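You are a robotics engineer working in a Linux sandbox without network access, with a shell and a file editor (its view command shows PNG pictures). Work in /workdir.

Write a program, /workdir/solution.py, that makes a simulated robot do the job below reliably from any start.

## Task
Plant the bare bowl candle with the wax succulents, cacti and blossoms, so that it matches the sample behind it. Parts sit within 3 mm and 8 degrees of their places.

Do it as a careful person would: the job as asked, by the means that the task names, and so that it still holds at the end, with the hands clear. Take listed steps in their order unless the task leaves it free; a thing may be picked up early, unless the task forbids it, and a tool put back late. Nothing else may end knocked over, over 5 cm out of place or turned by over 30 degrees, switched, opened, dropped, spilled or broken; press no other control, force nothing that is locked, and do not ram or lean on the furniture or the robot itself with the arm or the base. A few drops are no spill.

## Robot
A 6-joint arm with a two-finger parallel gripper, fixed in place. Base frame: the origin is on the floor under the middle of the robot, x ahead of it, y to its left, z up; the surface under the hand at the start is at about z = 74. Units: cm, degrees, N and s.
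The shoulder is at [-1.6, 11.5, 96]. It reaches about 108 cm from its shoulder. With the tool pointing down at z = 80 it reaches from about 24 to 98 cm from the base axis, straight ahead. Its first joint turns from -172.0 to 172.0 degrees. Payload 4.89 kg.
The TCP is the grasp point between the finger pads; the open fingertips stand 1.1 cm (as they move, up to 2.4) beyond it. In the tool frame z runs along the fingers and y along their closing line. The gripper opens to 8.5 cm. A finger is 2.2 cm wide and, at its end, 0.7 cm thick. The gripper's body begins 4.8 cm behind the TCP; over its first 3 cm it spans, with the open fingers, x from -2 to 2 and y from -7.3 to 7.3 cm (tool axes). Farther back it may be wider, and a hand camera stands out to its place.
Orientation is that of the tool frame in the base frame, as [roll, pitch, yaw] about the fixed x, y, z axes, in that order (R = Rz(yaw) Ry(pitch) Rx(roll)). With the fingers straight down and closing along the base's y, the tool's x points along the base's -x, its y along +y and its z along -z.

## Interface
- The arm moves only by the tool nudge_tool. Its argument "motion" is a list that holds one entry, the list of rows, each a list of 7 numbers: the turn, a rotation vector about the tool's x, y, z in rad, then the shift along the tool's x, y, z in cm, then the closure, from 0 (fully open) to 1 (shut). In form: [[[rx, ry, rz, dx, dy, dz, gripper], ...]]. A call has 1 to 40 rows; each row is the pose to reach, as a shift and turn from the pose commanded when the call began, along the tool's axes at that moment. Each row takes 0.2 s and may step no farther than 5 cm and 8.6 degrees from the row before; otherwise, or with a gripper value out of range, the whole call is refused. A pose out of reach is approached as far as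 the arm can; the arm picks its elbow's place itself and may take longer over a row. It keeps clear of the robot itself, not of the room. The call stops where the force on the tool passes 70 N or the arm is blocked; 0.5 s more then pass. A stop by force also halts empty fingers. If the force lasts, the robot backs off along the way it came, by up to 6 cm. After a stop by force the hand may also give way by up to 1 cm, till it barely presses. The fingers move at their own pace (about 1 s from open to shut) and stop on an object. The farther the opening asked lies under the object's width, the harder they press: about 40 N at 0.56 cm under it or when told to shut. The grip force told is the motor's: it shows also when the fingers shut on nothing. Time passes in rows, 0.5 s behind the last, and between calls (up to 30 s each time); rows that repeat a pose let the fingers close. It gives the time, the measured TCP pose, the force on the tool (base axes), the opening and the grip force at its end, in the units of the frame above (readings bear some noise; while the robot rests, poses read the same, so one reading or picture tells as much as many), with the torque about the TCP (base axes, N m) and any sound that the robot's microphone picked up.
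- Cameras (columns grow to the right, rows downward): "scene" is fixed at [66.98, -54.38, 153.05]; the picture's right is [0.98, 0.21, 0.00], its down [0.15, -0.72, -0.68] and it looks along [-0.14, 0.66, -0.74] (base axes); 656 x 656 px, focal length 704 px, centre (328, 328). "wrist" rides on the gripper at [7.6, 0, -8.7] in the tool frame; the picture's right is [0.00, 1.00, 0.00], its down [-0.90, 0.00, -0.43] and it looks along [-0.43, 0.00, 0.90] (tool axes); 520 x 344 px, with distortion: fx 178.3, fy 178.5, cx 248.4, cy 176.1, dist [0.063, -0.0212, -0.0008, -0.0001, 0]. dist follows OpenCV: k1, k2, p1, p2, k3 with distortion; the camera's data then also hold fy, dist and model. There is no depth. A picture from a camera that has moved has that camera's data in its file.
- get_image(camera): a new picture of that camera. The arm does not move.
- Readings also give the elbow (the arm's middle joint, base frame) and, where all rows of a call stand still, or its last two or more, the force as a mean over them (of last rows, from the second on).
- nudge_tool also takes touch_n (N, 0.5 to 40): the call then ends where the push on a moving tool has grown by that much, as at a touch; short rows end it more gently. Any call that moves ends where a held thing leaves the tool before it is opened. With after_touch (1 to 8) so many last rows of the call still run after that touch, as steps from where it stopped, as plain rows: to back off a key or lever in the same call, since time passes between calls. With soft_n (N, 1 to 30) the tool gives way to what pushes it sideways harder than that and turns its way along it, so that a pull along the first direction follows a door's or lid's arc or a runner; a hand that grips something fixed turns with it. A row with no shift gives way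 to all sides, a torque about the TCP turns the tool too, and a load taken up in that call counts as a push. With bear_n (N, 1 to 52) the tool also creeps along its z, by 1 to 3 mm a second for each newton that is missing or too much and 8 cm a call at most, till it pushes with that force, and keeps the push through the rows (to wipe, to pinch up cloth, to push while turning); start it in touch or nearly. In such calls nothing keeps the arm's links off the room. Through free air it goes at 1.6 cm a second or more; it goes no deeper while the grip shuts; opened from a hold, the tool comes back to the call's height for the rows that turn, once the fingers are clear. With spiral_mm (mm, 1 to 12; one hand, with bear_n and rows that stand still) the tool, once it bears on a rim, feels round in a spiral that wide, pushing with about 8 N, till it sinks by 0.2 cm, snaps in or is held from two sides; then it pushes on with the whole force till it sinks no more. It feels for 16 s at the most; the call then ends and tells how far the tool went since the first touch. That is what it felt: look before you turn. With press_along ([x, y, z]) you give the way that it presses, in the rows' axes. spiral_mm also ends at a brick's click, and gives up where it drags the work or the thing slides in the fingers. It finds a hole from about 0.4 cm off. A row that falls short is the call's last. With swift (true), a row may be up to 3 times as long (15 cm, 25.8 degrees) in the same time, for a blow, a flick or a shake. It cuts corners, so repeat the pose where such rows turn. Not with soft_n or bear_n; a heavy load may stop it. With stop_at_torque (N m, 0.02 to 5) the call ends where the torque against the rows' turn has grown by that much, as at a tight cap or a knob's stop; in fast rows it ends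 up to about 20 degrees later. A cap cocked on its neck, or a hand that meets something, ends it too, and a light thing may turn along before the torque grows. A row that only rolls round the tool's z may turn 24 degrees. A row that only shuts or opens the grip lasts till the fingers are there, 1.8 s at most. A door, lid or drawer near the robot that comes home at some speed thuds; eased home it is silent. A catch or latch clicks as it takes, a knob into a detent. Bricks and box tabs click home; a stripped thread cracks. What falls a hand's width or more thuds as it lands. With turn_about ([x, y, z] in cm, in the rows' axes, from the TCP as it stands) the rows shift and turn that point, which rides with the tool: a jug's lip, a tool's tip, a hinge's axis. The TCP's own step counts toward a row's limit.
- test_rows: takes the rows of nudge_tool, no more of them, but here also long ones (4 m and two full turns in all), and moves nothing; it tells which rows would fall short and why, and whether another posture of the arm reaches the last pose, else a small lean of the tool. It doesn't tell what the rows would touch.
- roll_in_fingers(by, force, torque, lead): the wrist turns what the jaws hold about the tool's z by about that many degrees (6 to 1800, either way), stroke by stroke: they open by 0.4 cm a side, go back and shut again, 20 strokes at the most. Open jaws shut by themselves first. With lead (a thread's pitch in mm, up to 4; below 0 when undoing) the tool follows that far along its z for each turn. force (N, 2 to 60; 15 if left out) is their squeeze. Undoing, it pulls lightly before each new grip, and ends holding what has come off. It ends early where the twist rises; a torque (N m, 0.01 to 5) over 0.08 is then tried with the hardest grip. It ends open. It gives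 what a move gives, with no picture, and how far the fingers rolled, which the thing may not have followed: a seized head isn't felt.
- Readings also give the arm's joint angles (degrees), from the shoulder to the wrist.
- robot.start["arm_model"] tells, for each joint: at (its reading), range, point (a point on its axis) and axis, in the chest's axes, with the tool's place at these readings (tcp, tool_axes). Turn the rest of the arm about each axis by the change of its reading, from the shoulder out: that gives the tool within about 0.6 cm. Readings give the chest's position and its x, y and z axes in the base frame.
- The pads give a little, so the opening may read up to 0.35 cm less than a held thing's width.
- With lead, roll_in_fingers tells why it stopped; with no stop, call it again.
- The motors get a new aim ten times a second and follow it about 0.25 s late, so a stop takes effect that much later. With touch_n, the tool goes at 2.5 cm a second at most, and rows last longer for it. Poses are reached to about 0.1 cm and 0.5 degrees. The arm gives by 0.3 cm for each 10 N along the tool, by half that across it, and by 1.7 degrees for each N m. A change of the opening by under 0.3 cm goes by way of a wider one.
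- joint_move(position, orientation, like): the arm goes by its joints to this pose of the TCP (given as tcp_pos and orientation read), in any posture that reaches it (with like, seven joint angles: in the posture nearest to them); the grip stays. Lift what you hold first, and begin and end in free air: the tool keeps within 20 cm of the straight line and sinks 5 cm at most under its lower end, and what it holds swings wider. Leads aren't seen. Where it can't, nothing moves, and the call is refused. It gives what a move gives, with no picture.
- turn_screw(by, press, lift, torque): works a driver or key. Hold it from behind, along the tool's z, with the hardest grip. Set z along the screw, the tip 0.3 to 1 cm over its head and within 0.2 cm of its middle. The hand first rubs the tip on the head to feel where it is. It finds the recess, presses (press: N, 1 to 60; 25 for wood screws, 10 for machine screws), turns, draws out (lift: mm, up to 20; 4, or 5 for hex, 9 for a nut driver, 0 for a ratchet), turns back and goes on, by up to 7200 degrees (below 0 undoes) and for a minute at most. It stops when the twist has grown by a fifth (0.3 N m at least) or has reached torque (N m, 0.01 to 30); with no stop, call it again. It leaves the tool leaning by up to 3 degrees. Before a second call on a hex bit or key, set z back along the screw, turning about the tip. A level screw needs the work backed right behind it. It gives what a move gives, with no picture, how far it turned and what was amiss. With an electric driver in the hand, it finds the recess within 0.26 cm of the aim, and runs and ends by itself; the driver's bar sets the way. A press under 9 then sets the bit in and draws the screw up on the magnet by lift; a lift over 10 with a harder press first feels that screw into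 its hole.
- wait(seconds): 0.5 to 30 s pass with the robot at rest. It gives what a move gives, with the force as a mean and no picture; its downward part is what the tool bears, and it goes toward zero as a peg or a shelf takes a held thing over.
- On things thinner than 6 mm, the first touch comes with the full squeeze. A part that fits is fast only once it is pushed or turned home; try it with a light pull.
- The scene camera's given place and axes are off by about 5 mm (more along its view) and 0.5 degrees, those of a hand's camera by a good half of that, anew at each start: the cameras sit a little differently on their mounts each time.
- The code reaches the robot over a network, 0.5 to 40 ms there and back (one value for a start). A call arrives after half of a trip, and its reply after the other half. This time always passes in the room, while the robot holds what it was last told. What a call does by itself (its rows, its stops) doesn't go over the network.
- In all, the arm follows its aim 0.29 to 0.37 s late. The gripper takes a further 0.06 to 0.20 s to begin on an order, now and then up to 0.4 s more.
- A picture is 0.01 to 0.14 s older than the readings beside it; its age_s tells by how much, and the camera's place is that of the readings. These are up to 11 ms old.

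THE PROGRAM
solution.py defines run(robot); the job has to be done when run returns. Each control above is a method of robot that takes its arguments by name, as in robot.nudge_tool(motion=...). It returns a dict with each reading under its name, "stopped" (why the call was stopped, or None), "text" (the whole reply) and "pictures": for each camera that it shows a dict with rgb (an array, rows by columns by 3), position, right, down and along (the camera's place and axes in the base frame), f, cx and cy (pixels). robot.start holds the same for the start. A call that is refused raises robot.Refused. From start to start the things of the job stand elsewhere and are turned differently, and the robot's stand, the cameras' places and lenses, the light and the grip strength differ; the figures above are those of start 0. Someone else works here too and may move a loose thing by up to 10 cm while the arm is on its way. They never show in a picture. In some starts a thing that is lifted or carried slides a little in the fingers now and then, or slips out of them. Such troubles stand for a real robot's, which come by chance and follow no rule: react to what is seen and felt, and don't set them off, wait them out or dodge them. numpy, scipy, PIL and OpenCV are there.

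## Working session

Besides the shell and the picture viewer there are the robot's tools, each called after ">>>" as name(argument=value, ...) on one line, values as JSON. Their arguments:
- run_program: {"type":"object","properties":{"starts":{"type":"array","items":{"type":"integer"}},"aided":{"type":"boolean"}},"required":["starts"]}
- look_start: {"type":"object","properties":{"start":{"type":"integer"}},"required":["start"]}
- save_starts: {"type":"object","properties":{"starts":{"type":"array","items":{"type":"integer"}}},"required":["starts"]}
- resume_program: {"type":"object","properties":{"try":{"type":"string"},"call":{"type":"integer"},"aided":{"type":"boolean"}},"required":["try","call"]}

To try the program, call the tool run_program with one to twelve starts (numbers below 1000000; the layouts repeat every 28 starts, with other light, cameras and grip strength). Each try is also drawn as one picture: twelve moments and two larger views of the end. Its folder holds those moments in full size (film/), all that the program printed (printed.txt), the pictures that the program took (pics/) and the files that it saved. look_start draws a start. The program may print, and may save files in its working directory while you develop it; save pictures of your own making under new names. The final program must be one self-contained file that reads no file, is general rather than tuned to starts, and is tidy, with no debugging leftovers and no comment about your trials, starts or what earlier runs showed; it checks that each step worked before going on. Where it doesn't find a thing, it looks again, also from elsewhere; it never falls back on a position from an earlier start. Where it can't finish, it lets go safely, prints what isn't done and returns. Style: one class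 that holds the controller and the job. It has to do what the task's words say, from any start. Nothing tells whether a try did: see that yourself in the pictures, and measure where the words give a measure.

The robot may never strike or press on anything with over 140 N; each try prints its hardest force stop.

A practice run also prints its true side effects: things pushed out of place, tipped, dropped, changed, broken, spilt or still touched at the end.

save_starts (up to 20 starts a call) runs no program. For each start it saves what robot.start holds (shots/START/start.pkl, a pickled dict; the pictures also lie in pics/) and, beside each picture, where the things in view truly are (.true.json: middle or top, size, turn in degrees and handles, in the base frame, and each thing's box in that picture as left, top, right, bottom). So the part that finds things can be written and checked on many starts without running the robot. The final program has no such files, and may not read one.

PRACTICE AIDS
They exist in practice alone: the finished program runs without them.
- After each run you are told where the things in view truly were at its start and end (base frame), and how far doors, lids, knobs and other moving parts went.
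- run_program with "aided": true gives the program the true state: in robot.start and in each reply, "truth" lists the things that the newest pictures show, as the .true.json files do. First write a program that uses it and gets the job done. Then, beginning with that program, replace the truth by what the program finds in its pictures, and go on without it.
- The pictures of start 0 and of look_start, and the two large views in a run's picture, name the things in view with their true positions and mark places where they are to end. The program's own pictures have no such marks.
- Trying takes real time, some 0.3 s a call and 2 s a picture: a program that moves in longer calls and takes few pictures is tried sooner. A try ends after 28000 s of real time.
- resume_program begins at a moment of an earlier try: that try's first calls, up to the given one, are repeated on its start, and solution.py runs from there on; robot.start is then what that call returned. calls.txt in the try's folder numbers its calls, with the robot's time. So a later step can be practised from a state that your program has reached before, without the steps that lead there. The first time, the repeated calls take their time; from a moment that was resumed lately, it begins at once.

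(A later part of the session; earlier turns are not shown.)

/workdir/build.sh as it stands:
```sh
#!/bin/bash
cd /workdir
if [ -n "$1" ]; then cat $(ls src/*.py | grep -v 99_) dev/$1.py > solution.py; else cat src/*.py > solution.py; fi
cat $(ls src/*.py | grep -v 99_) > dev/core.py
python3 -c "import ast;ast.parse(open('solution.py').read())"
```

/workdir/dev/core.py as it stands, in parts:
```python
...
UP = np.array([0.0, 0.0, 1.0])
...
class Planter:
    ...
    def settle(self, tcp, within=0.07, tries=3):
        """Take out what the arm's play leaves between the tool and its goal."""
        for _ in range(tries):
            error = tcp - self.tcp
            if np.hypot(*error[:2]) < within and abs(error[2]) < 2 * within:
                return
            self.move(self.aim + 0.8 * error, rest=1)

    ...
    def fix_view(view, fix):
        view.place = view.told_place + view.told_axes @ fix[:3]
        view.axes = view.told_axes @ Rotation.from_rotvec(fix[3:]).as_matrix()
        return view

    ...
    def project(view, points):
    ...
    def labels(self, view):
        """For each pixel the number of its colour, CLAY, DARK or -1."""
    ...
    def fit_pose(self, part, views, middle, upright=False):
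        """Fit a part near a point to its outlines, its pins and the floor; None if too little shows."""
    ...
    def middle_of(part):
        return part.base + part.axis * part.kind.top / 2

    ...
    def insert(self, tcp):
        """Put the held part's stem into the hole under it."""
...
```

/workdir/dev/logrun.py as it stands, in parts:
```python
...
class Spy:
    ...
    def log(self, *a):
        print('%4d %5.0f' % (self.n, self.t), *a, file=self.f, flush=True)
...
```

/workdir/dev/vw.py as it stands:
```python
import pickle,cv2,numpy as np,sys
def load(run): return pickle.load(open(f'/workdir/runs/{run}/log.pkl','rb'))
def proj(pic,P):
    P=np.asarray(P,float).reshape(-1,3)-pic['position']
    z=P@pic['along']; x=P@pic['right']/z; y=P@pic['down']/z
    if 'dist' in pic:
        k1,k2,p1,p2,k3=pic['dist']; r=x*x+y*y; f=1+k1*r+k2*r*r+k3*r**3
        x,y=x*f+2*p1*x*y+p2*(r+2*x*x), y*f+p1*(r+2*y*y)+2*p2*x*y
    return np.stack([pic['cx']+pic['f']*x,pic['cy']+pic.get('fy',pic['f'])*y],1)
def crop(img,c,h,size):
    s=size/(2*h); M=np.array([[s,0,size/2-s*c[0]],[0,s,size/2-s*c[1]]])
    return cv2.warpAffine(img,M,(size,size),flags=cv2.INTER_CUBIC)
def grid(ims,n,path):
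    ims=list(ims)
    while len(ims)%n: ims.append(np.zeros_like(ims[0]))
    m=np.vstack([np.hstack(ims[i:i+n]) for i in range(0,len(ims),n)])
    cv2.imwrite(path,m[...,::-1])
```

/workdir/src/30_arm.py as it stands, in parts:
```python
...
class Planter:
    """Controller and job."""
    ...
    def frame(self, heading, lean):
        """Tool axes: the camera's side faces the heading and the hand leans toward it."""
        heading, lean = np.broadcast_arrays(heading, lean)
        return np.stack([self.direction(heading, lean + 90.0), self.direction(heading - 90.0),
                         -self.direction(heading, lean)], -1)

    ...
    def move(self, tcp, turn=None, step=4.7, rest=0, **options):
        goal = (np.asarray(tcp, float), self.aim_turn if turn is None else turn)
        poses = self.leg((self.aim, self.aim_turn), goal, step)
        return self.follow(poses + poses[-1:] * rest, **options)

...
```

```bash
cd /workdir && cut -c1-150 runs/009_start0/log.txt | grep -v "misfit 0\.[0-5]" | awk 'NR<60 || NR>95' 
```

```text
  14    22 SEARCH all
  36    50 seen red succulent [4.3, 20.57, -2.07] tilt 177 err [0.04, -0.05, -0.15] true tilt 180
  43    64   pick lean 9 gap 0.52 skew 0 w 3.50 inhand [-0.01, 0.0, -0.15] tilt 179
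  46    74    stopped: stopped in row 9: the force on the tool changed by as much as was asked; the commanded pose now lies on the row's line, as far 
  46    74     touch at 0.60 xy [0.05, 0.01] F [0.4, 0.6, 0.0] w 3.50 inhand [-0.01, 0.0, -0.15] tilt 139
  49    78   put table lean -31 gap 0.42 tilt 137 err [-1.28, 2.1, -0.12] true tilt 137
  55    86 seen red succulent [-17.26, 17.52, -3.19] tilt 148 err [-0.41, 0.15, -0.38] true tilt 137
  57    92   misfit 3.48
  57    92   PICK FAILED lean -62 gap 0.48 skew 0 
  63   102 seen red succulent [-14.55, 16.32, -2.92] tilt 141 err [-0.15, -0.04, 0.03] true tilt 136
  71   116   pick lean 45 gap 0.48 skew 0 w 3.48 inhand [-0.08, -0.01, 0.0] tilt 136
  74   127    stopped: stopped in row 8: the force on the tool changed by as much as was asked; the commanded pose now lies on the row's line, as far 
  74   127     touch at 0.71 xy [0.02, -0.01] F [0.0, 0.1, -0.4] w 3.48 inhand [-0.05, 0.05, 0.08] tilt 45
  77   131   put table lean -47 gap 0.48 tilt 49 err [0.03, 0.02, 0.09] true tilt 50
  83   139 seen red succulent [-19.82, 20.68, -4.41] tilt 49 err [-0.01, 0.02, -0.1] true tilt 50
  91   152   pick lean 0 gap 0.51 skew 0 w 3.47 inhand [-0.04, 0.0, -0.12] tilt 50
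  93   156   hole None w 3.47 inhand [0.01, -0.0, -0.09] tilt 1
  96   162    stopped: stopped in row 8: the force on the tool changed by as much as was asked; the commanded pose now lies on the row's line, as far 
  96   162     touch at 1.14 xy [-0.08, 0.02] F [0.0, 1.6, -0.6] w 3.47 inhand [-0.06, 0.04, -0.06] tilt 1
  97   180    text: the tool went since the first touch: [-0.03, 0.08, -0.15]
 100   185   put holder lean -49 gap 0.51 tilt 0 err [-0.07, -0.21, 0.02] true tilt 0
 106   193 seen red succulent [-7.45, 26.14, -2.79] tilt 0 err [-0.01, -0.07, -0.07] true tilt 0
 115   207   pick lean 0 gap 1.02 skew 0 w 3.55 inhand [-0.03, 0.01, -0.08] tilt 1
 117   212   hole [0.09, -0.03, 0.0] w 3.55 inhand [0.07, -0.01, -0.06] tilt 1
 120   218    stopped: stopped in row 8: the force on the tool changed by as much as was asked; the commanded pose now lies on the row's line, as far 
 120   218     touch at 1.22 xy [-0.19, 0.11] F [-0.3, 1.3, 0.4] w 3.55 inhand [0.04, -0.01, -0.01] tilt 1
 121   221    stopped: stopped in row 3: it sank and bears again, or is held from two sides; the commanded pose is now the measured one
 121   221    text: the tool went since the first touch: [-0.06, -0.01, -1.05] | stopped in row 3: it sank and bears again, or is held from two sides;
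 124   225   put seat lean -0 gap 0.59 tilt 0 err [0.02, -0.14, 0.02] true tilt 0
 131   233 seen yellow succulent [-7.53, 17.11, -2.66] tilt 0 err [-0.09, 0.01, 0.05] true tilt 0
 139   247   pick lean 0 gap 1.04 skew 0 w 3.55 inhand [-0.04, 0.02, 0.03] tilt 1
 141   250   hole [0.07, 0.01, 0.0] w 3.55 inhand [-0.07, -0.03, -0.01] tilt 1
 143   255    stopped: stopped in row 7: the force on the tool changed by as much as was asked; the commanded pose now lies on the row's line, as far 
 143   255     touch at 1.28 xy [-0.01, 0.02] F [-0.9, -0.1, 0.3] w 3.55 inhand [-0.1, 0.02, 0.04] tilt 1
 144   259    stopped: stopped in row 3: it sank and bears again, or is held from two sides; the commanded pose is now the measured one
 144   259    text: the tool went since the first touch: [-0.07, 0.03, -1.09] | stopped in row 3: it sank and bears again, or is held from two sides; 
 147   263   put seat lean -0 gap 0.62 tilt 0 err [0.03, -0.06, 0.02] true tilt 0
 154   270 seen green succulent [0.54, -17.01, -2.72] tilt 0 err [0.02, -0.11, -0.05] true tilt 0
 162   284   pick lean 0 gap 1.10 skew 0 w 3.42 inhand [0.02, 0.01, -0.03] tilt 1
 164   286   hole [0.07, 0.03, 0.0] w 3.42 inhand [0.06, 0.04, -0.07] tilt 0
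 172   301   put seat lean -0 gap 0.62 tilt 0 err [0.04, -0.1, -0.03] true tilt 0
 179   309 seen teal succulent [0.5, -26.01, -2.71] tilt 0 err [-0.01, -0.11, 0.01] true tilt 0
 186   321   pick lean 0 gap 1.10 skew 0 w 3.55 inhand [0.03, -0.02, -0.05] tilt 0
 188   324   hole [0.05, -0.03, 0.0] w 3.55 inhand [0.02, 0.04, -0.0] tilt 0
 190   329    stopped: stopped in row 7: the force on the tool changed by as much as was asked; the commanded pose now lies on the row's line, as far 
 190   329     touch at 1.14 xy [0.05, 0.03] F [-0.8, 0.4, 0.1] w 3.55 inhand [0.06, -0.07, 0.01] tilt 0
 191   336    stopped: stopped in row 3: it sank and bears again, or is held from two sides; the commanded pose is now the measured one
 191   336    text: the tool went since the first touch: [-0.19, 0.05, 0.03] | stopped in row 3: it sank and bears again, or is held from two sides; t
 194   340   put seat lean -0 gap 0.59 tilt 0 err [0.15, -0.12, 0.02] true tilt 0
 195   340   misfit 0.77
 201   347 seen blue succulent [-9.43, -15.37, -3.48] tilt 49 err [-0.03, -0.08, -0.11] true tilt 50
 208   359   pick lean 0 gap 0.54 skew 0 w 3.42 inhand [-0.03, 0.02, -0.12] tilt 49
 210   362   hole None w 3.42 inhand [-0.05, -0.02, -0.11] tilt 4
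 213   370    stopped: stopped in row 13: the force on the tool changed by as much as was asked; the commanded pose now lies on the row's line, as far
 213   370     touch at 0.40 xy [0.03, -0.08] F [-1.0, -0.9, -1.1] w 3.42 inhand [0.04, -0.01, -0.09] tilt 4
 216   374   put holder lean -49 gap 0.54 tilt 0 err [-0.02, -0.11, -0.03] true tilt 0
 222   382 seen blue succulent [-7.47, -16.97, -2.66] tilt 0 err [0.01, -0.07, 0.0] true tilt 0
 231   396   pick lean 0 gap 0.96 skew 0 w 3.57 inhand [-0.02, -0.0, 0.06] tilt 0
 233   400   hole [0.02, 0.01, 0.0] w 3.57 inhand [0.03, 0.03, -0.01] tilt 0
 360   617   put table lean -1 gap 0.73 tilt 90 err [0.02, -0.05, 0.06] true tilt 90
 366   625 seen orange ball cactus [-19.6, -21.25, -3.41] tilt 91 err [-0.03, -0.09, -0.03] true tilt 90
 374   639   pick lean 0 gap 0.67 skew 0 w 3.58 inhand [0.11, -0.02, -0.05] tilt 90
 377   646    stopped: stopped in row 9: the force on the tool changed by as much as was asked; the commanded pose now lies on the row's line, as far 
 377   646     touch at 0.50 xy [-0.02, -0.07] F [0.1, 0.0, 1.0] w 3.58 inhand [0.11, 0.04, -0.03] tilt 89
 380   651   put table lean -1 gap 0.67 tilt 90 err [0.02, -0.05, -0.04] true tilt 90
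 386   658 seen orange ball cactus [-19.63, -21.24, -3.31] tilt 91 err [-0.04, -0.07, -0.04] true tilt 90
 393   671   pick lean 0 gap 0.76 skew 0 w 3.55 inhand [0.15, -0.04, 0.01] tilt 90
 396   679    stopped: stopped in row 9: the force on the tool changed by as much as was asked; the commanded pose now lies on the row's line, as far 
 396   679     touch at 0.59 xy [-0.05, 0.03] F [-0.2, -0.7, 0.3] w 3.55 inhand [0.14, -0.03, 0.06] tilt 89
 399   683   put table lean -1 gap 0.72 tilt 90 err [0.12, -0.15, 0.07] true tilt 90
 405   691 seen orange ball cactus [-19.69, -21.13, -3.41] tilt 91 err [-0.0, -0.06, -0.03] true tilt 90
 412   704   pick lean 0 gap 0.66 skew 0 w 3.55 inhand [0.04, -0.01, -0.01] tilt 90
 415   711    stopped: stopped in row 8: the force on the tool changed by as much as was asked; the commanded pose now lies on the row's line, as far 
 415   711     touch at 0.52 xy [0.04, -0.02] F [-0.5, 0.1, 0.8] w 3.55 inhand [0.09, -0.02, -0.01] tilt 89
 418   716   put table lean -1 gap 0.66 tilt 90 err [0.02, -0.05, 0.07] true tilt 90
 424   724 seen orange ball cactus [-19.57, -21.23, -3.41] tilt 91 err [0.02, -0.06, -0.04] true tilt 90
 432   738   pick lean 0 gap 0.66 skew 0 w 3.53 inhand [0.03, -0.06, -0.03] tilt 90
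 435   745    stopped: stopped in row 9: the force on the tool changed by as much as was asked; the commanded pose now lies on the row's line, as far 
 435   745     touch at 0.49 xy [-0.01, 0.02] F [0.1, 0.6, 1.8] w 3.53 inhand [0.04, -0.01, -0.04] tilt 89
 438   750   put table lean -1 gap 0.66 tilt 90 err [0.02, -0.15, 0.07] true tilt 90
 444   758 seen orange ball cactus [-19.59, -21.16, -3.4] tilt 91 err [-0.03, -0.1, -0.02] true tilt 90
 451   770   pick lean 0 gap 0.67 skew 0 w 3.55 inhand [0.05, -0.04, -0.05] tilt 90
 454   778    stopped: stopped in row 9: the force on the tool changed by as much as was asked; the commanded pose now lies on the row's line, as far 
 454   778     touch at 0.54 xy [-0.05, 0.1] F [0.9, 0.0, -0.2] w 3.55 inhand [0.04, 0.05, 0.01] tilt 89
 457   782   put table lean -1 gap 0.67 tilt 90 err [0.12, -0.15, 0.07] true tilt 90
 463   790 seen orange ball cactus [-19.68, -21.14, -3.41] tilt 91 err [-0.01, -0.07, -0.04] true tilt 90
 472   805   pick lean 0 gap 0.66 skew 0 w 3.57 inhand [0.06, 0.01, -0.05] tilt 90
 475   813    stopped: stopped in row 10: the force on the tool changed by as much as was asked; the commanded pose now lies on the row's line, as far
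 475   813     touch at 0.50 xy [0.08, -0.08] F [0.2, 0.0, 0.4] w 3.57 inhand [0.15, -0.04, -0.03] tilt 89
 478   817   put table lean -1 gap 0.66 tilt 90 err [0.02, -0.05, 0.06] true tilt 90
 484   825 seen orange ball cactus [-19.58, -21.23, -3.41] tilt 91 err [0.0, -0.06, -0.03] true tilt 90
 492   839   pick lean 0 gap 0.67 skew 0 w 3.55 inhand [0.06, -0.0, 0.03] tilt 90
 495   847    stopped: stopped in row 9: the force on the tool changed by as much as was asked; the commanded pose now lies on the row's line, as far 
 495   847     touch at 0.53 xy [-0.02, 0.05] F [0.8, 0.1, 0.1] w 3.55 inhand [0.1, 0.03, 0.0] tilt 89
 498   851   put table lean -1 gap 0.67 tilt 90 err [0.12, -0.15, 0.07] true tilt 90
 504   860 seen pink ball cactus [-15.57, 0.95, -3.93] tilt 0 err [-0.01, -0.07, 0.08] true tilt 0
 513   874   pick lean 0 gap 1.30 skew 0 w 3.69 inhand [-0.05, -0.04, 0.11] tilt 0
 515   877   hole [-0.01, -0.03, 0.0] w 3.69 inhand [0.0, -0.0, 0.07] tilt 0
 519   885    stopped: stopped in row 9: the force on the tool changed by as much as was asked; the commanded pose now lies on the row's line, as far 
 519   885     touch at 0.98 xy [0.12, -0.1] F [1.0, 0.3, 0.1] w 3.69 inhand [0.01, 0.02, 0.14] tilt 0
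 520   903    text: the tool went since the first touch: [-0.01, 0.08, -0.02]
 523   908   put seat lean -0 gap 0.33 tilt 0 err [0.06, -0.05, 0.02] true tilt 0
 530   917 seen green column cactus [16.83, 24.88, -3.96] tilt 0 err [-0.03, -0.1, 0.06] true tilt 0
 538   930   pick lean 0 gap 3.47 skew 0 w 3.03 inhand [-0.07, 0.03, 0.05] tilt 0
 540   934   hole [-0.01, -0.05, 0.0] w 3.03 inhand [-0.13, -0.03, 0.07] tilt 1
 543   940    stopped: stopped in row 7: the force on the tool changed by as much as was asked; the commanded pose now lies on the row's line, as far 
 543   940     touch at 1.23 xy [-0.09, 0.1] F [0.4, 1.6, -1.3] w 3.03 inhand [-0.09, -0.0, 0.09] tilt 1
 544   958    text: the tool went since the first touch: [-0.17, 0.24, -0.06]
 547   964   put seat lean -0 gap 2.48 tilt 0 err [0.05, -0.15, 0.02] true tilt 0
 548   964   misfit 1.31
 554   971 seen green column cactus [-0.07, -0.03, 0.18] tilt 0 err [-0.01, -0.13, 0.2] true tilt 0
 560   978 seen green column cactus [-0.06, 0.01, 0.17] tilt 0 err [-0.0, -0.09, 0.19] true tilt 0
 566   985 seen pink blossom [8.58, 17.01, -2.95] tilt 0 err [0.02, -0.08, 0.01] true tilt 0
 575   999   pick lean 0 gap 0.98 skew 0 w 2.57 inhand [0.02, 0.05, -0.01] tilt 1
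 583  1015    stopped: stopped in row 20: the force on the tool changed by as much as was asked; the commanded pose now lies on the row's line, as far
 583  1015     touch at 0.16 xy [-0.2, 0.26] F [0.9, 0.7, 0.2] w 2.57 inhand [-0.02, 0.05, -0.08] tilt 1
 586  1020   put seat lean -0 gap 0.48 tilt 0 err [-0.0, -0.19, -0.03] true tilt 0
 593  1027 seen pink ball cactus [6.0, -2.66, 0.25] tilt 0 err [-0.04, -0.15, 0.27] true tilt 0
 599  1034 seen white blossom [-7.5, -26.0, -2.89] tilt 0 err [-0.01, -0.1, 0.08] true tilt 0
 608  1048   pick lean 0 gap 0.99 skew 0 w 2.55 inhand [0.03, -0.01, 0.03] tilt 0
 613  1061    stopped: stopped in row 18: the force on the tool changed by as much as was asked; the commanded pose now lies on the row's line, as far
 613  1061     touch at 0.20 xy [0.04, -0.01] F [-0.3, -0.2, 1.0] w 2.55 inhand [0.05, 0.0, -0.03] tilt 0
 616  1066   put seat lean -0 gap 0.38 tilt 0 err [0.06, -0.05, -0.03] true tilt 0
 629  1079 UNSEEN red succulent [-2.49, 6.08, -0.11] tilt 0 err [-0.04, -0.03, -0.1] true tilt 0
 629  1079 UNSEEN yellow succulent [5.95, 2.52, 0.06] tilt 0 err [-0.09, -0.07, 0.08] true tilt 0
 629  1079 UNSEEN green succulent [-6.12, -2.49, 0.03] tilt 0 err [0.05, -0.09, -0.0] true tilt 0
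 629  1079 UNSEEN teal succulent [2.41, -6.14, -0.02] tilt 0 err [-0.02, -0.04, -0.01] true tilt 0
 629  1079 UNSEEN blue succulent [-6.14, 2.52, 0.03] tilt 0 err [-0.08, -0.09, -0.01] true tilt 0
 629  1079 UNSEEN purple succulent [-2.66, -6.15, -0.12] tilt 0 err [-0.08, -0.15, -0.05] true tilt 0
 629  1079 UNSEEN pink ball cactus [6.0, -2.66, 0.25] tilt 0 err [0.06, -0.15, 0.27] true tilt 0
 629  1079 UNSEEN green column cactus [-0.06, 0.01, 0.17] tilt 0 err [-0.0, -0.09, 0.19] true tilt 0
 629  1079 UNSEEN pink blossom [-0.1, 0.09, 6.29] tilt 0 err [-0.04, -0.11, 0.05] true tilt 0
 629  1079 UNSEEN white blossom [5.87, -2.69, 3.09] tilt 0 err [-0.06, -0.08, 0.06] true tilt 0
 641  1093 UNSEEN red succulent [-2.48, 6.09, -0.13] tilt 0 err [-0.03, -0.02, -0.11] true tilt 0
 641  1093 UNSEEN yellow succulent [5.94, 2.53, 0.08] tilt 0 err [-0.09, -0.07, 0.09] true tilt 0
 641  1093 UNSEEN green succulent [-6.12, -2.5, 0.02] tilt 0 err [0.05, -0.11, -0.02] true tilt 0
 641  1093 UNSEEN teal succulent [2.43, -6.14, -0.01] tilt 0 err [-0.0, -0.04, 0.01] true tilt 0
 641  1093 UNSEEN blue succulent [-6.13, 2.53, 0.04] tilt 0 err [-0.07, -0.08, 0.0] true tilt 0
 641  1093 UNSEEN purple succulent [-2.65, -6.15, -0.11] tilt 0 err [-0.07, -0.15, -0.05] true tilt 0
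 641  1093 UNSEEN pink ball cactus [6.0, -2.66, 0.25] tilt 0 err [0.06, -0.15, 0.27] true tilt 0
 641  1093 UNSEEN green column cactus [-0.06, 0.01, 0.17] tilt 0 err [-0.0, -0.09, 0.19] true tilt 0
 641  1093 UNSEEN pink blossom [-0.09, 0.08, 6.33] tilt 0 err [-0.02, -0.12, 0.09] true tilt 0
 641  1093 UNSEEN white blossom [5.9, -2.7, 3.1] tilt 0 err [-0.03, -0.1, 0.06] true tilt 0
 653  1107 UNSEEN red succulent [-2.48, 6.09, -0.11] tilt 0 err [-0.03, -0.01, -0.1] true tilt 0
 653  1107 UNSEEN yellow succulent [5.95, 2.51, 0.07] tilt 0 err [-0.09, -0.08, 0.08] true tilt 0
 653  1107 UNSEEN green succulent [-6.1, -2.5, -0.0] tilt 0 err [0.07, -0.1, -0.04] true tilt 0
 653  1107 UNSEEN teal succulent [2.41, -6.17, -0.0] tilt 0 err [-0.01, -0.07, 0.01] true tilt 0
 653  1107 UNSEEN blue succulent [-6.12, 2.53, -0.0] tilt 0 err [-0.06, -0.08, -0.04] true tilt 0
 653  1107 UNSEEN purple succulent [-2.79, -6.16, -0.02] tilt 8 err [-0.14, -0.15, 0.04] true tilt 0
 653  1107 UNSEEN pink ball cactus [6.0, -2.66, 0.25] tilt 0 err [0.06, -0.15, 0.27] true tilt 0
 653  1107 UNSEEN green column cactus [-0.06, 0.01, 0.17] tilt 0 err [-0.0, -0.09, 0.19] true tilt 0
 653  1107 UNSEEN pink blossom [-0.1, 0.05, 6.32] tilt 0 err [-0.04, -0.15, 0.09] true tilt 0
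 653  1107 UNSEEN white blossom [5.88, -2.7, 3.11] tilt 0 err [-0.05, -0.09, 0.07] true tilt 0
```

```bash
cd /workdir && cat > dev/x1.py <<'E'


def run(robot):
    s = Planter(robot); np.set_printoptions(precision=2, suppress=True, linewidth=200)
    f = open('log.txt', 'w')
    p = np.array([62., 4, 97]); T = s.frame(150, 0)
    s.move(p, T, rest=2)
    def rep(tag): print(tag, (s.aim - p), (s.tcp - s.aim), np.array(s.reply['joint angles']), file=f)
    for name, d in (('y', [0, .05, 0]), ('x', [.05, 0, 0]), ('yz', [0, .05, -.3]), ('xz', [.05, 0, -.3])):
        out = []
        for sg in [1] * 7 + [-1] * 7:
            s.move(s.aim + np.array(d) * [sg, sg, 1], step=.15, rest=1); out.append(s.tcp - s.aim)
        print(name, 'ex', np.array(out)[:, 0], '\n   ey', np.array(out)[:, 1], '\n   ez', np.array(out)[:, 2], file=f)
        s.move(p + [0, 0, 3]); s.move(p, step=.45, rest=1)
    out = []
    for i in range(8):
        s.move(p + [3 * np.cos(i), 3 * np.sin(i), 3], s.frame(150 + 10 * np.sin(2 * i), 0)); s.move(p + [0, 0, 3], T, rest=1); e0 = s.tcp - s.aim
        s.move(p, step=.45, rest=1, touch_n=5); e1 = s.tcp - s.aim
        s.move(p - UP, step=.16, rest=1, touch_n=5); e2 = s.tcp - s.aim
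        s.move(p - UP, rest=5); e3 = s.tcp - s.aim
        print(e0, e1, e2, e3, np.degrees(Rotation.from_matrix(s.turn @ T.T).as_rotvec()), file=f)
E
./build.sh x1
```

```text
(no output)
```

>>> run_program(starts=[4], aided=true)

```text
start 4: the program ran to its end; ended at 159 s after 105 calls; force stops 0; side effects: none; picture: runs/010_start4/film.png
truly, at the start (base frame, cm): green wax succulent middle [63.3, -23.0, 77.1], turned -90.0 degrees; purple wax succulent middle [63.3, 11.0, 77.0], turned -90.0 degrees; teal wax succulent middle [63.3, -32.0, 77.0], turned -90.0 degrees; pink wax ball cactus middle [77.4, 27.4, 77.0], turned -166.0 degrees; yellow wax succulent middle [55.3, 11.0, 77.0], turned -90.0 degrees; orange wax ball cactus middle [55.0, -38.9, 77.9], turned 91.0 degrees; red wax succulent middle [71.3, 20.0, 77.1], turned -90.0 degrees; blue wax succulent middle [55.3, -23.0, 77.1], turned -90.0 degrees; green wax column cactus middle [67.0, 29.3, 78.6], turned -115.0 degrees; pink wax blossom middle [71.3, 11.0, 76.7], turned -90.0 degrees; white wax blossom middle [55.3, -32.0, 76.7], turned -90.0 degrees; bare bowl candle middle [62.8, -6.0, 77.3], turned -90.0 degrees; bowl candle board middle [62.3, -6.0, 75.4], turned -90.0 degrees; sample bowl candle middle [89.2, 2.7, 81.7], turned -90.0 degrees
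truly, at the end (base frame, cm): green wax succulent middle [63.3, -23.0, 77.1], turned -90.0 degrees; purple wax succulent middle [63.3, 11.0, 77.0], turned -90.0 degrees; teal wax succulent middle [63.3, -32.0, 77.0], turned -90.0 degrees; pink wax ball cactus middle [77.4, 27.4, 77.0], turned -166.0 degrees; yellow wax succulent middle [55.3, 11.0, 77.0], turned -90.0 degrees; orange wax ball cactus middle [55.0, -38.9, 77.9], turned 91.0 degrees; red wax succulent middle [71.3, 20.0, 77.1], turned -90.0 degrees; blue wax succulent middle [55.3, -23.0, 77.1], turned -90.0 degrees; green wax column cactus middle [67.0, 29.3, 78.6], turned -115.0 degrees; pink wax blossom middle [71.3, 11.0, 76.7], turned -90.0 degrees; white wax blossom middle [55.3, -32.0, 76.7], turned -90.0 degrees; bare bowl candle middle [62.8, -6.0, 77.3], turned -90.0 degrees; bowl candle board middle [62.3, -6.0, 75.4], turned -90.0 degrees; sample bowl candle middle [89.2, 2.7, 81.7], turned -90.0 degrees
```

```bash
cd /workdir && cat runs/010_start4/log.txt
```

```text
y ex [-0.09 -0.02 -0.02 -0.02  0.02  0.04  0.04  0.04  0.04 -0.03  0.06  0.06  0.06  0.02] 
   ey [ 0.04  0.02 -0.03 -0.08 -0.02 -0.08 -0.13 -0.08 -0.03 -0.05 -0.07 -0.02  0.03 -0.01] 
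   ez [-0.12 -0.05 -0.05 -0.05 -0.06  0.03  0.02  0.02  0.02  0.02  0.01  0.02  0.02  0.03]
x ex [-0.03  0.02 -0.03 -0.08 -0.05 -0.1  -0.05  0.    0.05  0.03 -0.07 -0.03 -0.05  0.  ] 
   ey [-0.01 -0.04 -0.04 -0.04 -0.09 -0.08 -0.09 -0.09 -0.09 -0.03 -0.07 -0.07  0.01  0.  ] 
   ez [ 0.05 -0.02 -0.01 -0.02 -0.02 -0.02 -0.02 -0.01 -0.01  0.    0.01  0.01 -0.03 -0.03]
yz ex [ 0.02 -0.01 -0.04 -0.02  0.05  0.04 -0.02  0.01  0.04 -0.04  0.04  0.05  0.   -0.05] 
   ey [-0.03  0.06  0.01 -0.05 -0.01 -0.06 -0.07 -0.02  0.   -0.03 -0.03  0.   -0.03 -0.07] 
   ez [-0.01 -0.03 -0.01  0.03  0.03 -0.03 -0.03 -0.11 -0.01  0.07  0.02  0.05  0.03  0.07]
xz ex [-0.05 -0.01 -0.04 -0.09 -0.13 -0.1  -0.03 -0.02  0.03 -0.04  0.02 -0.02 -0.03  0.01] 
   ey [ 0.   -0.04 -0.07 -0.07 -0.06 -0.12 -0.08 -0.04 -0.06 -0.07 -0.07 -0.04 -0.03  0.  ] 
   ez [ 0.03  0.11  0.05  0.02  0.04  0.04  0.08  0.09  0.1   0.04  0.04  0.06 -0.02  0.05]
[-0.09  0.03 -0.1 ] [-0.02 -0.02  0.02] [-0.04  0.    0.02] [-0.04  0.    0.03] [-0.22  0.01 -0.1 ]
[-0.06 -0.12  0.02] [-0.04 -0.08  0.07] [-0.02 -0.09  0.03] [-0.02 -0.09  0.03] [-0.27 -0.07  0.3 ]
[-0.05  0.01  0.  ] [-0.02  0.05 -0.07] [ 0.03 -0.05  0.03] [ 0.03 -0.05  0.04] [-0.19 -0.12 -0.  ]
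[-0.01  0.    0.06] [-0.02 -0.01 -0.01] [0.05 0.06 0.03] [0.04 0.06 0.04] [-0.14 -0.04 -0.1 ]
[-0.02 -0.05 -0.07] [ 0.    0.07 -0.09] [0.05 0.01 0.  ] [0.05 0.01 0.  ] [-0.14 -0.04 -0.  ]
[-0.03 -0.05 -0.04] [ 0.   -0.02 -0.02] [ 0.02 -0.02 -0.04] [ 0.02 -0.02 -0.03] [-0.05 -0.09 -0.1 ]
[-0.07  0.03  0.04] [ 0.04 -0.04 -0.02] [ 0.02 -0.06  0.02] [ 0.02 -0.06  0.02] [-0.14 -0.04 -0.  ]
[ 0.09 -0.03 -0.02] [ 0.05 -0.08  0.01] [-0.04 -0.04  0.02] [-0.04 -0.04  0.03] [-0.22  0.01  0.2 ]
```

```bash
cd /workdir
cat > dev/rl.py <<'E'
import sys,pickle; sys.path.insert(0,'/workdir/dev')
from core import *
from vw import crop,grid
class R: pass
def load(run):
    k=int(run.split('start')[1]); r=R(); r.start=pickle.load(open(f'/workdir/shots/{k%28}/start.pkl','rb')); s=Planter(r)
    d=pickle.load(open(f'/workdir/runs/{run}/log.pkl','rb'))
    s.origin,s.axes,s.camera_fix,s.gains=d['origin'],d['axes'],d['fix'],d['gains']; s.sample=d['sample'] and Record(**d['sample'])
    V=[Record(**v,blobs={}) for v in d['views']]
    for v in V:
        v.labels=v.paleness=None
        if v.on_hand: s.fix_view(v,s.camera_fix)
    return s,V,d
def part(s,n): return [p for p in s.parts if p.name.startswith(n)][0]
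def near(V,n0,n1): return [v for v in V if n0<=v.n<=n1]
def zoom(s,v,c,half=6,size=300): return crop(v.rgb,s.project(v,c),178*half/max((c-v.place)@v.axes[:,2],5),size)
E
grep -v "stopped\|misfit 0\.[0-5]\|touch at\|hole \[\|text" runs/009_start3/log.txt | cut -c1-130 | awk '$1>440 && $1<760' | head -40; cat > /tmp/c.py <<'E'
import sys; sys.path.insert(0,'/workdir/dev')
from rl import *
s,V,d=load('009_start26'); c=np.array(d['truth']['green column cactus']['centre'])
vs=sorted([v for v in V if v.n>450],key=lambda v:np.linalg.norm(v.place-c))[:1]+sorted([v for v in V if v.n<40],key=lambda v:np.linalg.norm(v.place-c))[:2]
grid([zoom(s,v,c,9,330) for v in vs],3,'/tmp/o.png')
E
python3 /tmp/c.py; grep "green col" runs/009_start26/log.txt | head -3
```

```text
 441   789   put holder lean -45 gap 0.15 tilt 0 err [-0.0, 0.05, 0.01] true tilt 0
 447   796 seen green column cactus [-7.53, 25.97, -2.66] tilt 0 err [-0.0, 0.02, 0.05] true tilt 0
 454   808   pick lean 0 gap 2.89 skew 0 w 3.08 inhand [-0.03, -0.02, 0.07] tilt 0
 461   823   put seat lean -0 gap 2.34 tilt 0 err [0.0, 0.01, 0.01] true tilt 0
 462   823   misfit 1.25
 468   830 seen green column cactus [-0.24, -0.0, 0.11] tilt 0 err [0.01, -0.01, 0.12] true tilt 0
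 474   836 seen green column cactus [-0.23, 0.0, 0.09] tilt 0 err [0.01, -0.0, 0.1] true tilt 0
 480   843 seen pink blossom [8.53, 16.98, -2.91] tilt 0 err [0.02, 0.0, 0.05] true tilt 0
 487   855   pick lean 0 gap 0.97 skew 0 w 2.48 inhand [-0.06, 0.02, 0.02] tilt 0
 494   871   put seat lean -0 gap 0.52 tilt 0 err [0.01, -0.0, -0.04] true tilt 0
 501   878 seen pink ball cactus [5.81, -2.64, 0.29] tilt 0 err [0.06, -0.1, 0.3] true tilt 0
 507   885 seen pink ball cactus [5.8, -2.63, 0.28] tilt 0 err [0.04, -0.1, 0.29] true tilt 0
 514   897   pick lean 0 gap 0.45 skew 0 w 3.66 inhand [-0.02, 0.03, 0.27] tilt 0
 521   911   put seat lean -0 gap 0.37 tilt 0 err [0.02, -0.01, 0.01] true tilt 0
 522   911   misfit 0.88
 528   918 seen pink ball cactus [5.82, -2.64, 0.29] tilt 0 err [0.06, -0.1, 0.3] true tilt 0
 534   925 seen pink ball cactus [5.83, -2.64, 0.25] tilt 0 err [0.07, -0.09, 0.26] true tilt 0
 542   938   pick lean 0 gap 0.46 skew 0 w 3.65 inhand [-0.05, 0.06, 0.22] tilt 0
 550   959   put seat lean -0 gap 0.37 tilt 0 err [0.02, -0.01, 0.01] true tilt 0
 551   959   misfit 0.84
 557   966 seen pink ball cactus [5.75, -2.63, 0.25] tilt 0 err [0.01, -0.14, 0.26] true tilt 0
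 563   973 seen pink ball cactus [5.74, -2.62, 0.24] tilt 0 err [-0.01, -0.14, 0.26] true tilt 0
 571   986   pick lean 0 gap 0.41 skew 0 w 3.70 inhand [-0.04, -0.04, 0.3] tilt 0
 579  1000   put seat lean -0 gap 0.37 tilt 0 err [0.02, -0.06, 0.01] true tilt 0
 580  1000   misfit 0.92
 586  1008 seen pink ball cactus [5.84, -2.66, 0.19] tilt 0 err [0.09, -0.1, 0.2] true tilt 0
 592  1014 seen white blossom [-7.46, -26.02, -2.87] tilt 0 err [-0.01, -0.02, 0.09] true tilt 0
 599  1026   pick lean 0 gap 0.98 skew 0 w 2.55 inhand [0.11, -0.02, -0.0] tilt 1
 606  1042   put seat lean -0 gap 0.43 tilt 0 err [0.09, 0.0, -0.04] true tilt 0
 619  1056 seen red succulent [-2.77, 6.15, -0.09] tilt 0 err [-0.03, 0.05, -0.08] true tilt 0
 619  1056 seen yellow succulent [5.76, 2.58, 0.1] tilt 0 err [-0.06, -0.05, 0.11] true tilt 0
 619  1056 seen green succulent [-6.29, -2.48, 0.05] tilt 0 err [-0.02, 0.06, 0.01] true tilt 0
 619  1056 seen teal succulent [2.21, -6.12, 0.02] tilt 0 err [-0.03, -0.01, 0.03] true tilt 0
 619  1056 seen blue succulent [-6.36, 2.61, 0.05] tilt 0 err [-0.07, 0.01, 0.01] true tilt 0
 619  1056 seen purple succulent [-2.81, -6.04, -0.08] tilt 0 err [-0.04, 0.0, -0.02] true tilt 0
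 619  1056 seen orange ball cactus [2.24, 6.1, 0.08] tilt 0 err [-0.05, -0.05, 0.09] true tilt 0
 619  1056 seen pink ball cactus [5.82, -2.68, 0.09] tilt 0 err [0.09, -0.13, 0.1] true tilt 0
 619  1056 seen green column cactus [-0.28, -0.04, -0.16] tilt 0 err [0.01, -0.07, -0.15] true tilt 0
 619  1056 seen pink blossom [-0.21, -0.06, 6.27] tilt 0 err [0.07, -0.03, 0.03] true tilt 0
 619  1056 seen white blossom [5.78, -2.62, 3.11] tilt 0 err [0.02, -0.01, 0.07] true tilt 0
 374   616 seen green column cactus [-3.15, 28.23, -2.72] tilt 92 err [0.02, -0.01, -0.02] true tilt 90
 387   635 seen green column cactus [-3.14, 28.25, -2.87] tilt 91 err [0.03, 0.0, -0.08] true tilt 90
 402   657 seen green column cactus [-3.15, 28.25, -2.84] tilt 91 err [0.02, 0.0, -0.05] true tilt 90
```

View /tmp/o.png

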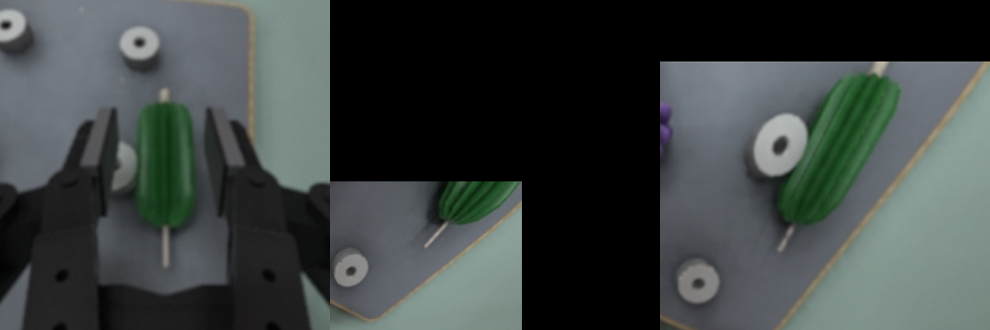

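```bash
cd /workdir && cat > /tmp/c.py <<'E'
import sys; sys.path.insert(0,'/workdir/dev')
from rl import *
for run in ('009_start0','009_start3','009_start26'):
    s,V,d=load(run); T=d['truth']; vs=V[-6:] if run!='009_start26' else V[-3:]
    for p in s.parts:
        t=T[p.name]; p.base=np.array(t['centre'])-UP*(t['size'][2]/2-p.kind.stem); p.done=t['centre'][2]>79
    out=[]
    for p in s.parts:
        if p.done:
            f=s.fit_pose(p,vs[:3],s.middle_of(p),upright=True)
            out.append('%s %s'%(p.name[:8],f and '%.2f/%d/%.2f/%.2f'%(f.misfit,f.planes,np.hypot(*(f.base-p.base)[:2]),(f.base-p.base)[2])))
    print(run,' | '.join(out))
    if run=='009_start0':
        PAL=np.array([[255,0,0],[255,140,0],[255,255,0],[0,200,0],[0,220,220],[0,80,255],[170,60,255],[255,120,200],[120,70,40],[0,0,0],[200,200,200]],np.uint8)
        ims=[zoom(s,v,s.origin+2*UP,12,330) for v in vs[:3]]
        for v in vs[:3]: v.rgb=PAL[s.labels(v)]; ims.append(zoom(s,v,s.origin+2*UP,12,330))
        grid(ims,3,'/tmp/o.png')
E
python3 /tmp/c.py
```

```text
009_start0 red succ 0.30/55/0.05/0.01 | yellow s 0.28/61/0.13/0.10 | green su None | teal suc 0.45/67/0.07/0.02 | blue suc None | purple s 0.25/48/0.19/-0.04 | pink bal 1.09/64/0.25/0.04 | green co 1.12/71/0.13/-0.19 | pink blo 0.07/23/0.15/0.11 | white bl 0.10/72/0.12/0.08
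009_start3 red succ 0.25/48/0.04/-0.01 | yellow s 0.18/68/0.07/0.11 | green su 0.45/50/0.06/-0.05 | teal suc 0.22/65/0.03/0.04 | blue suc None | purple s 0.31/63/0.08/0.07 | orange b 0.24/63/0.07/0.04 | pink bal 0.92/53/0.15/0.06 | green co 0.71/72/0.05/-0.21 | pink blo 0.33/23/0.14/0.03 | white bl 0.03/72/0.02/0.06
009_start26 red succ 0.28/56/0.07/-0.01 | yellow s 0.58/62/0.07/0.15 | green su 0.17/48/0.03/0.03 | teal suc 0.31/72/0.01/-0.02 | blue suc 0.19/48/0.01/0.06 | purple s 0.15/45/0.02/0.06 | orange b 0.16/67/0.09/0.10 | pink bal 1.53/61/0.12/-0.02 | white bl 0.12/65/0.08/0.08
```

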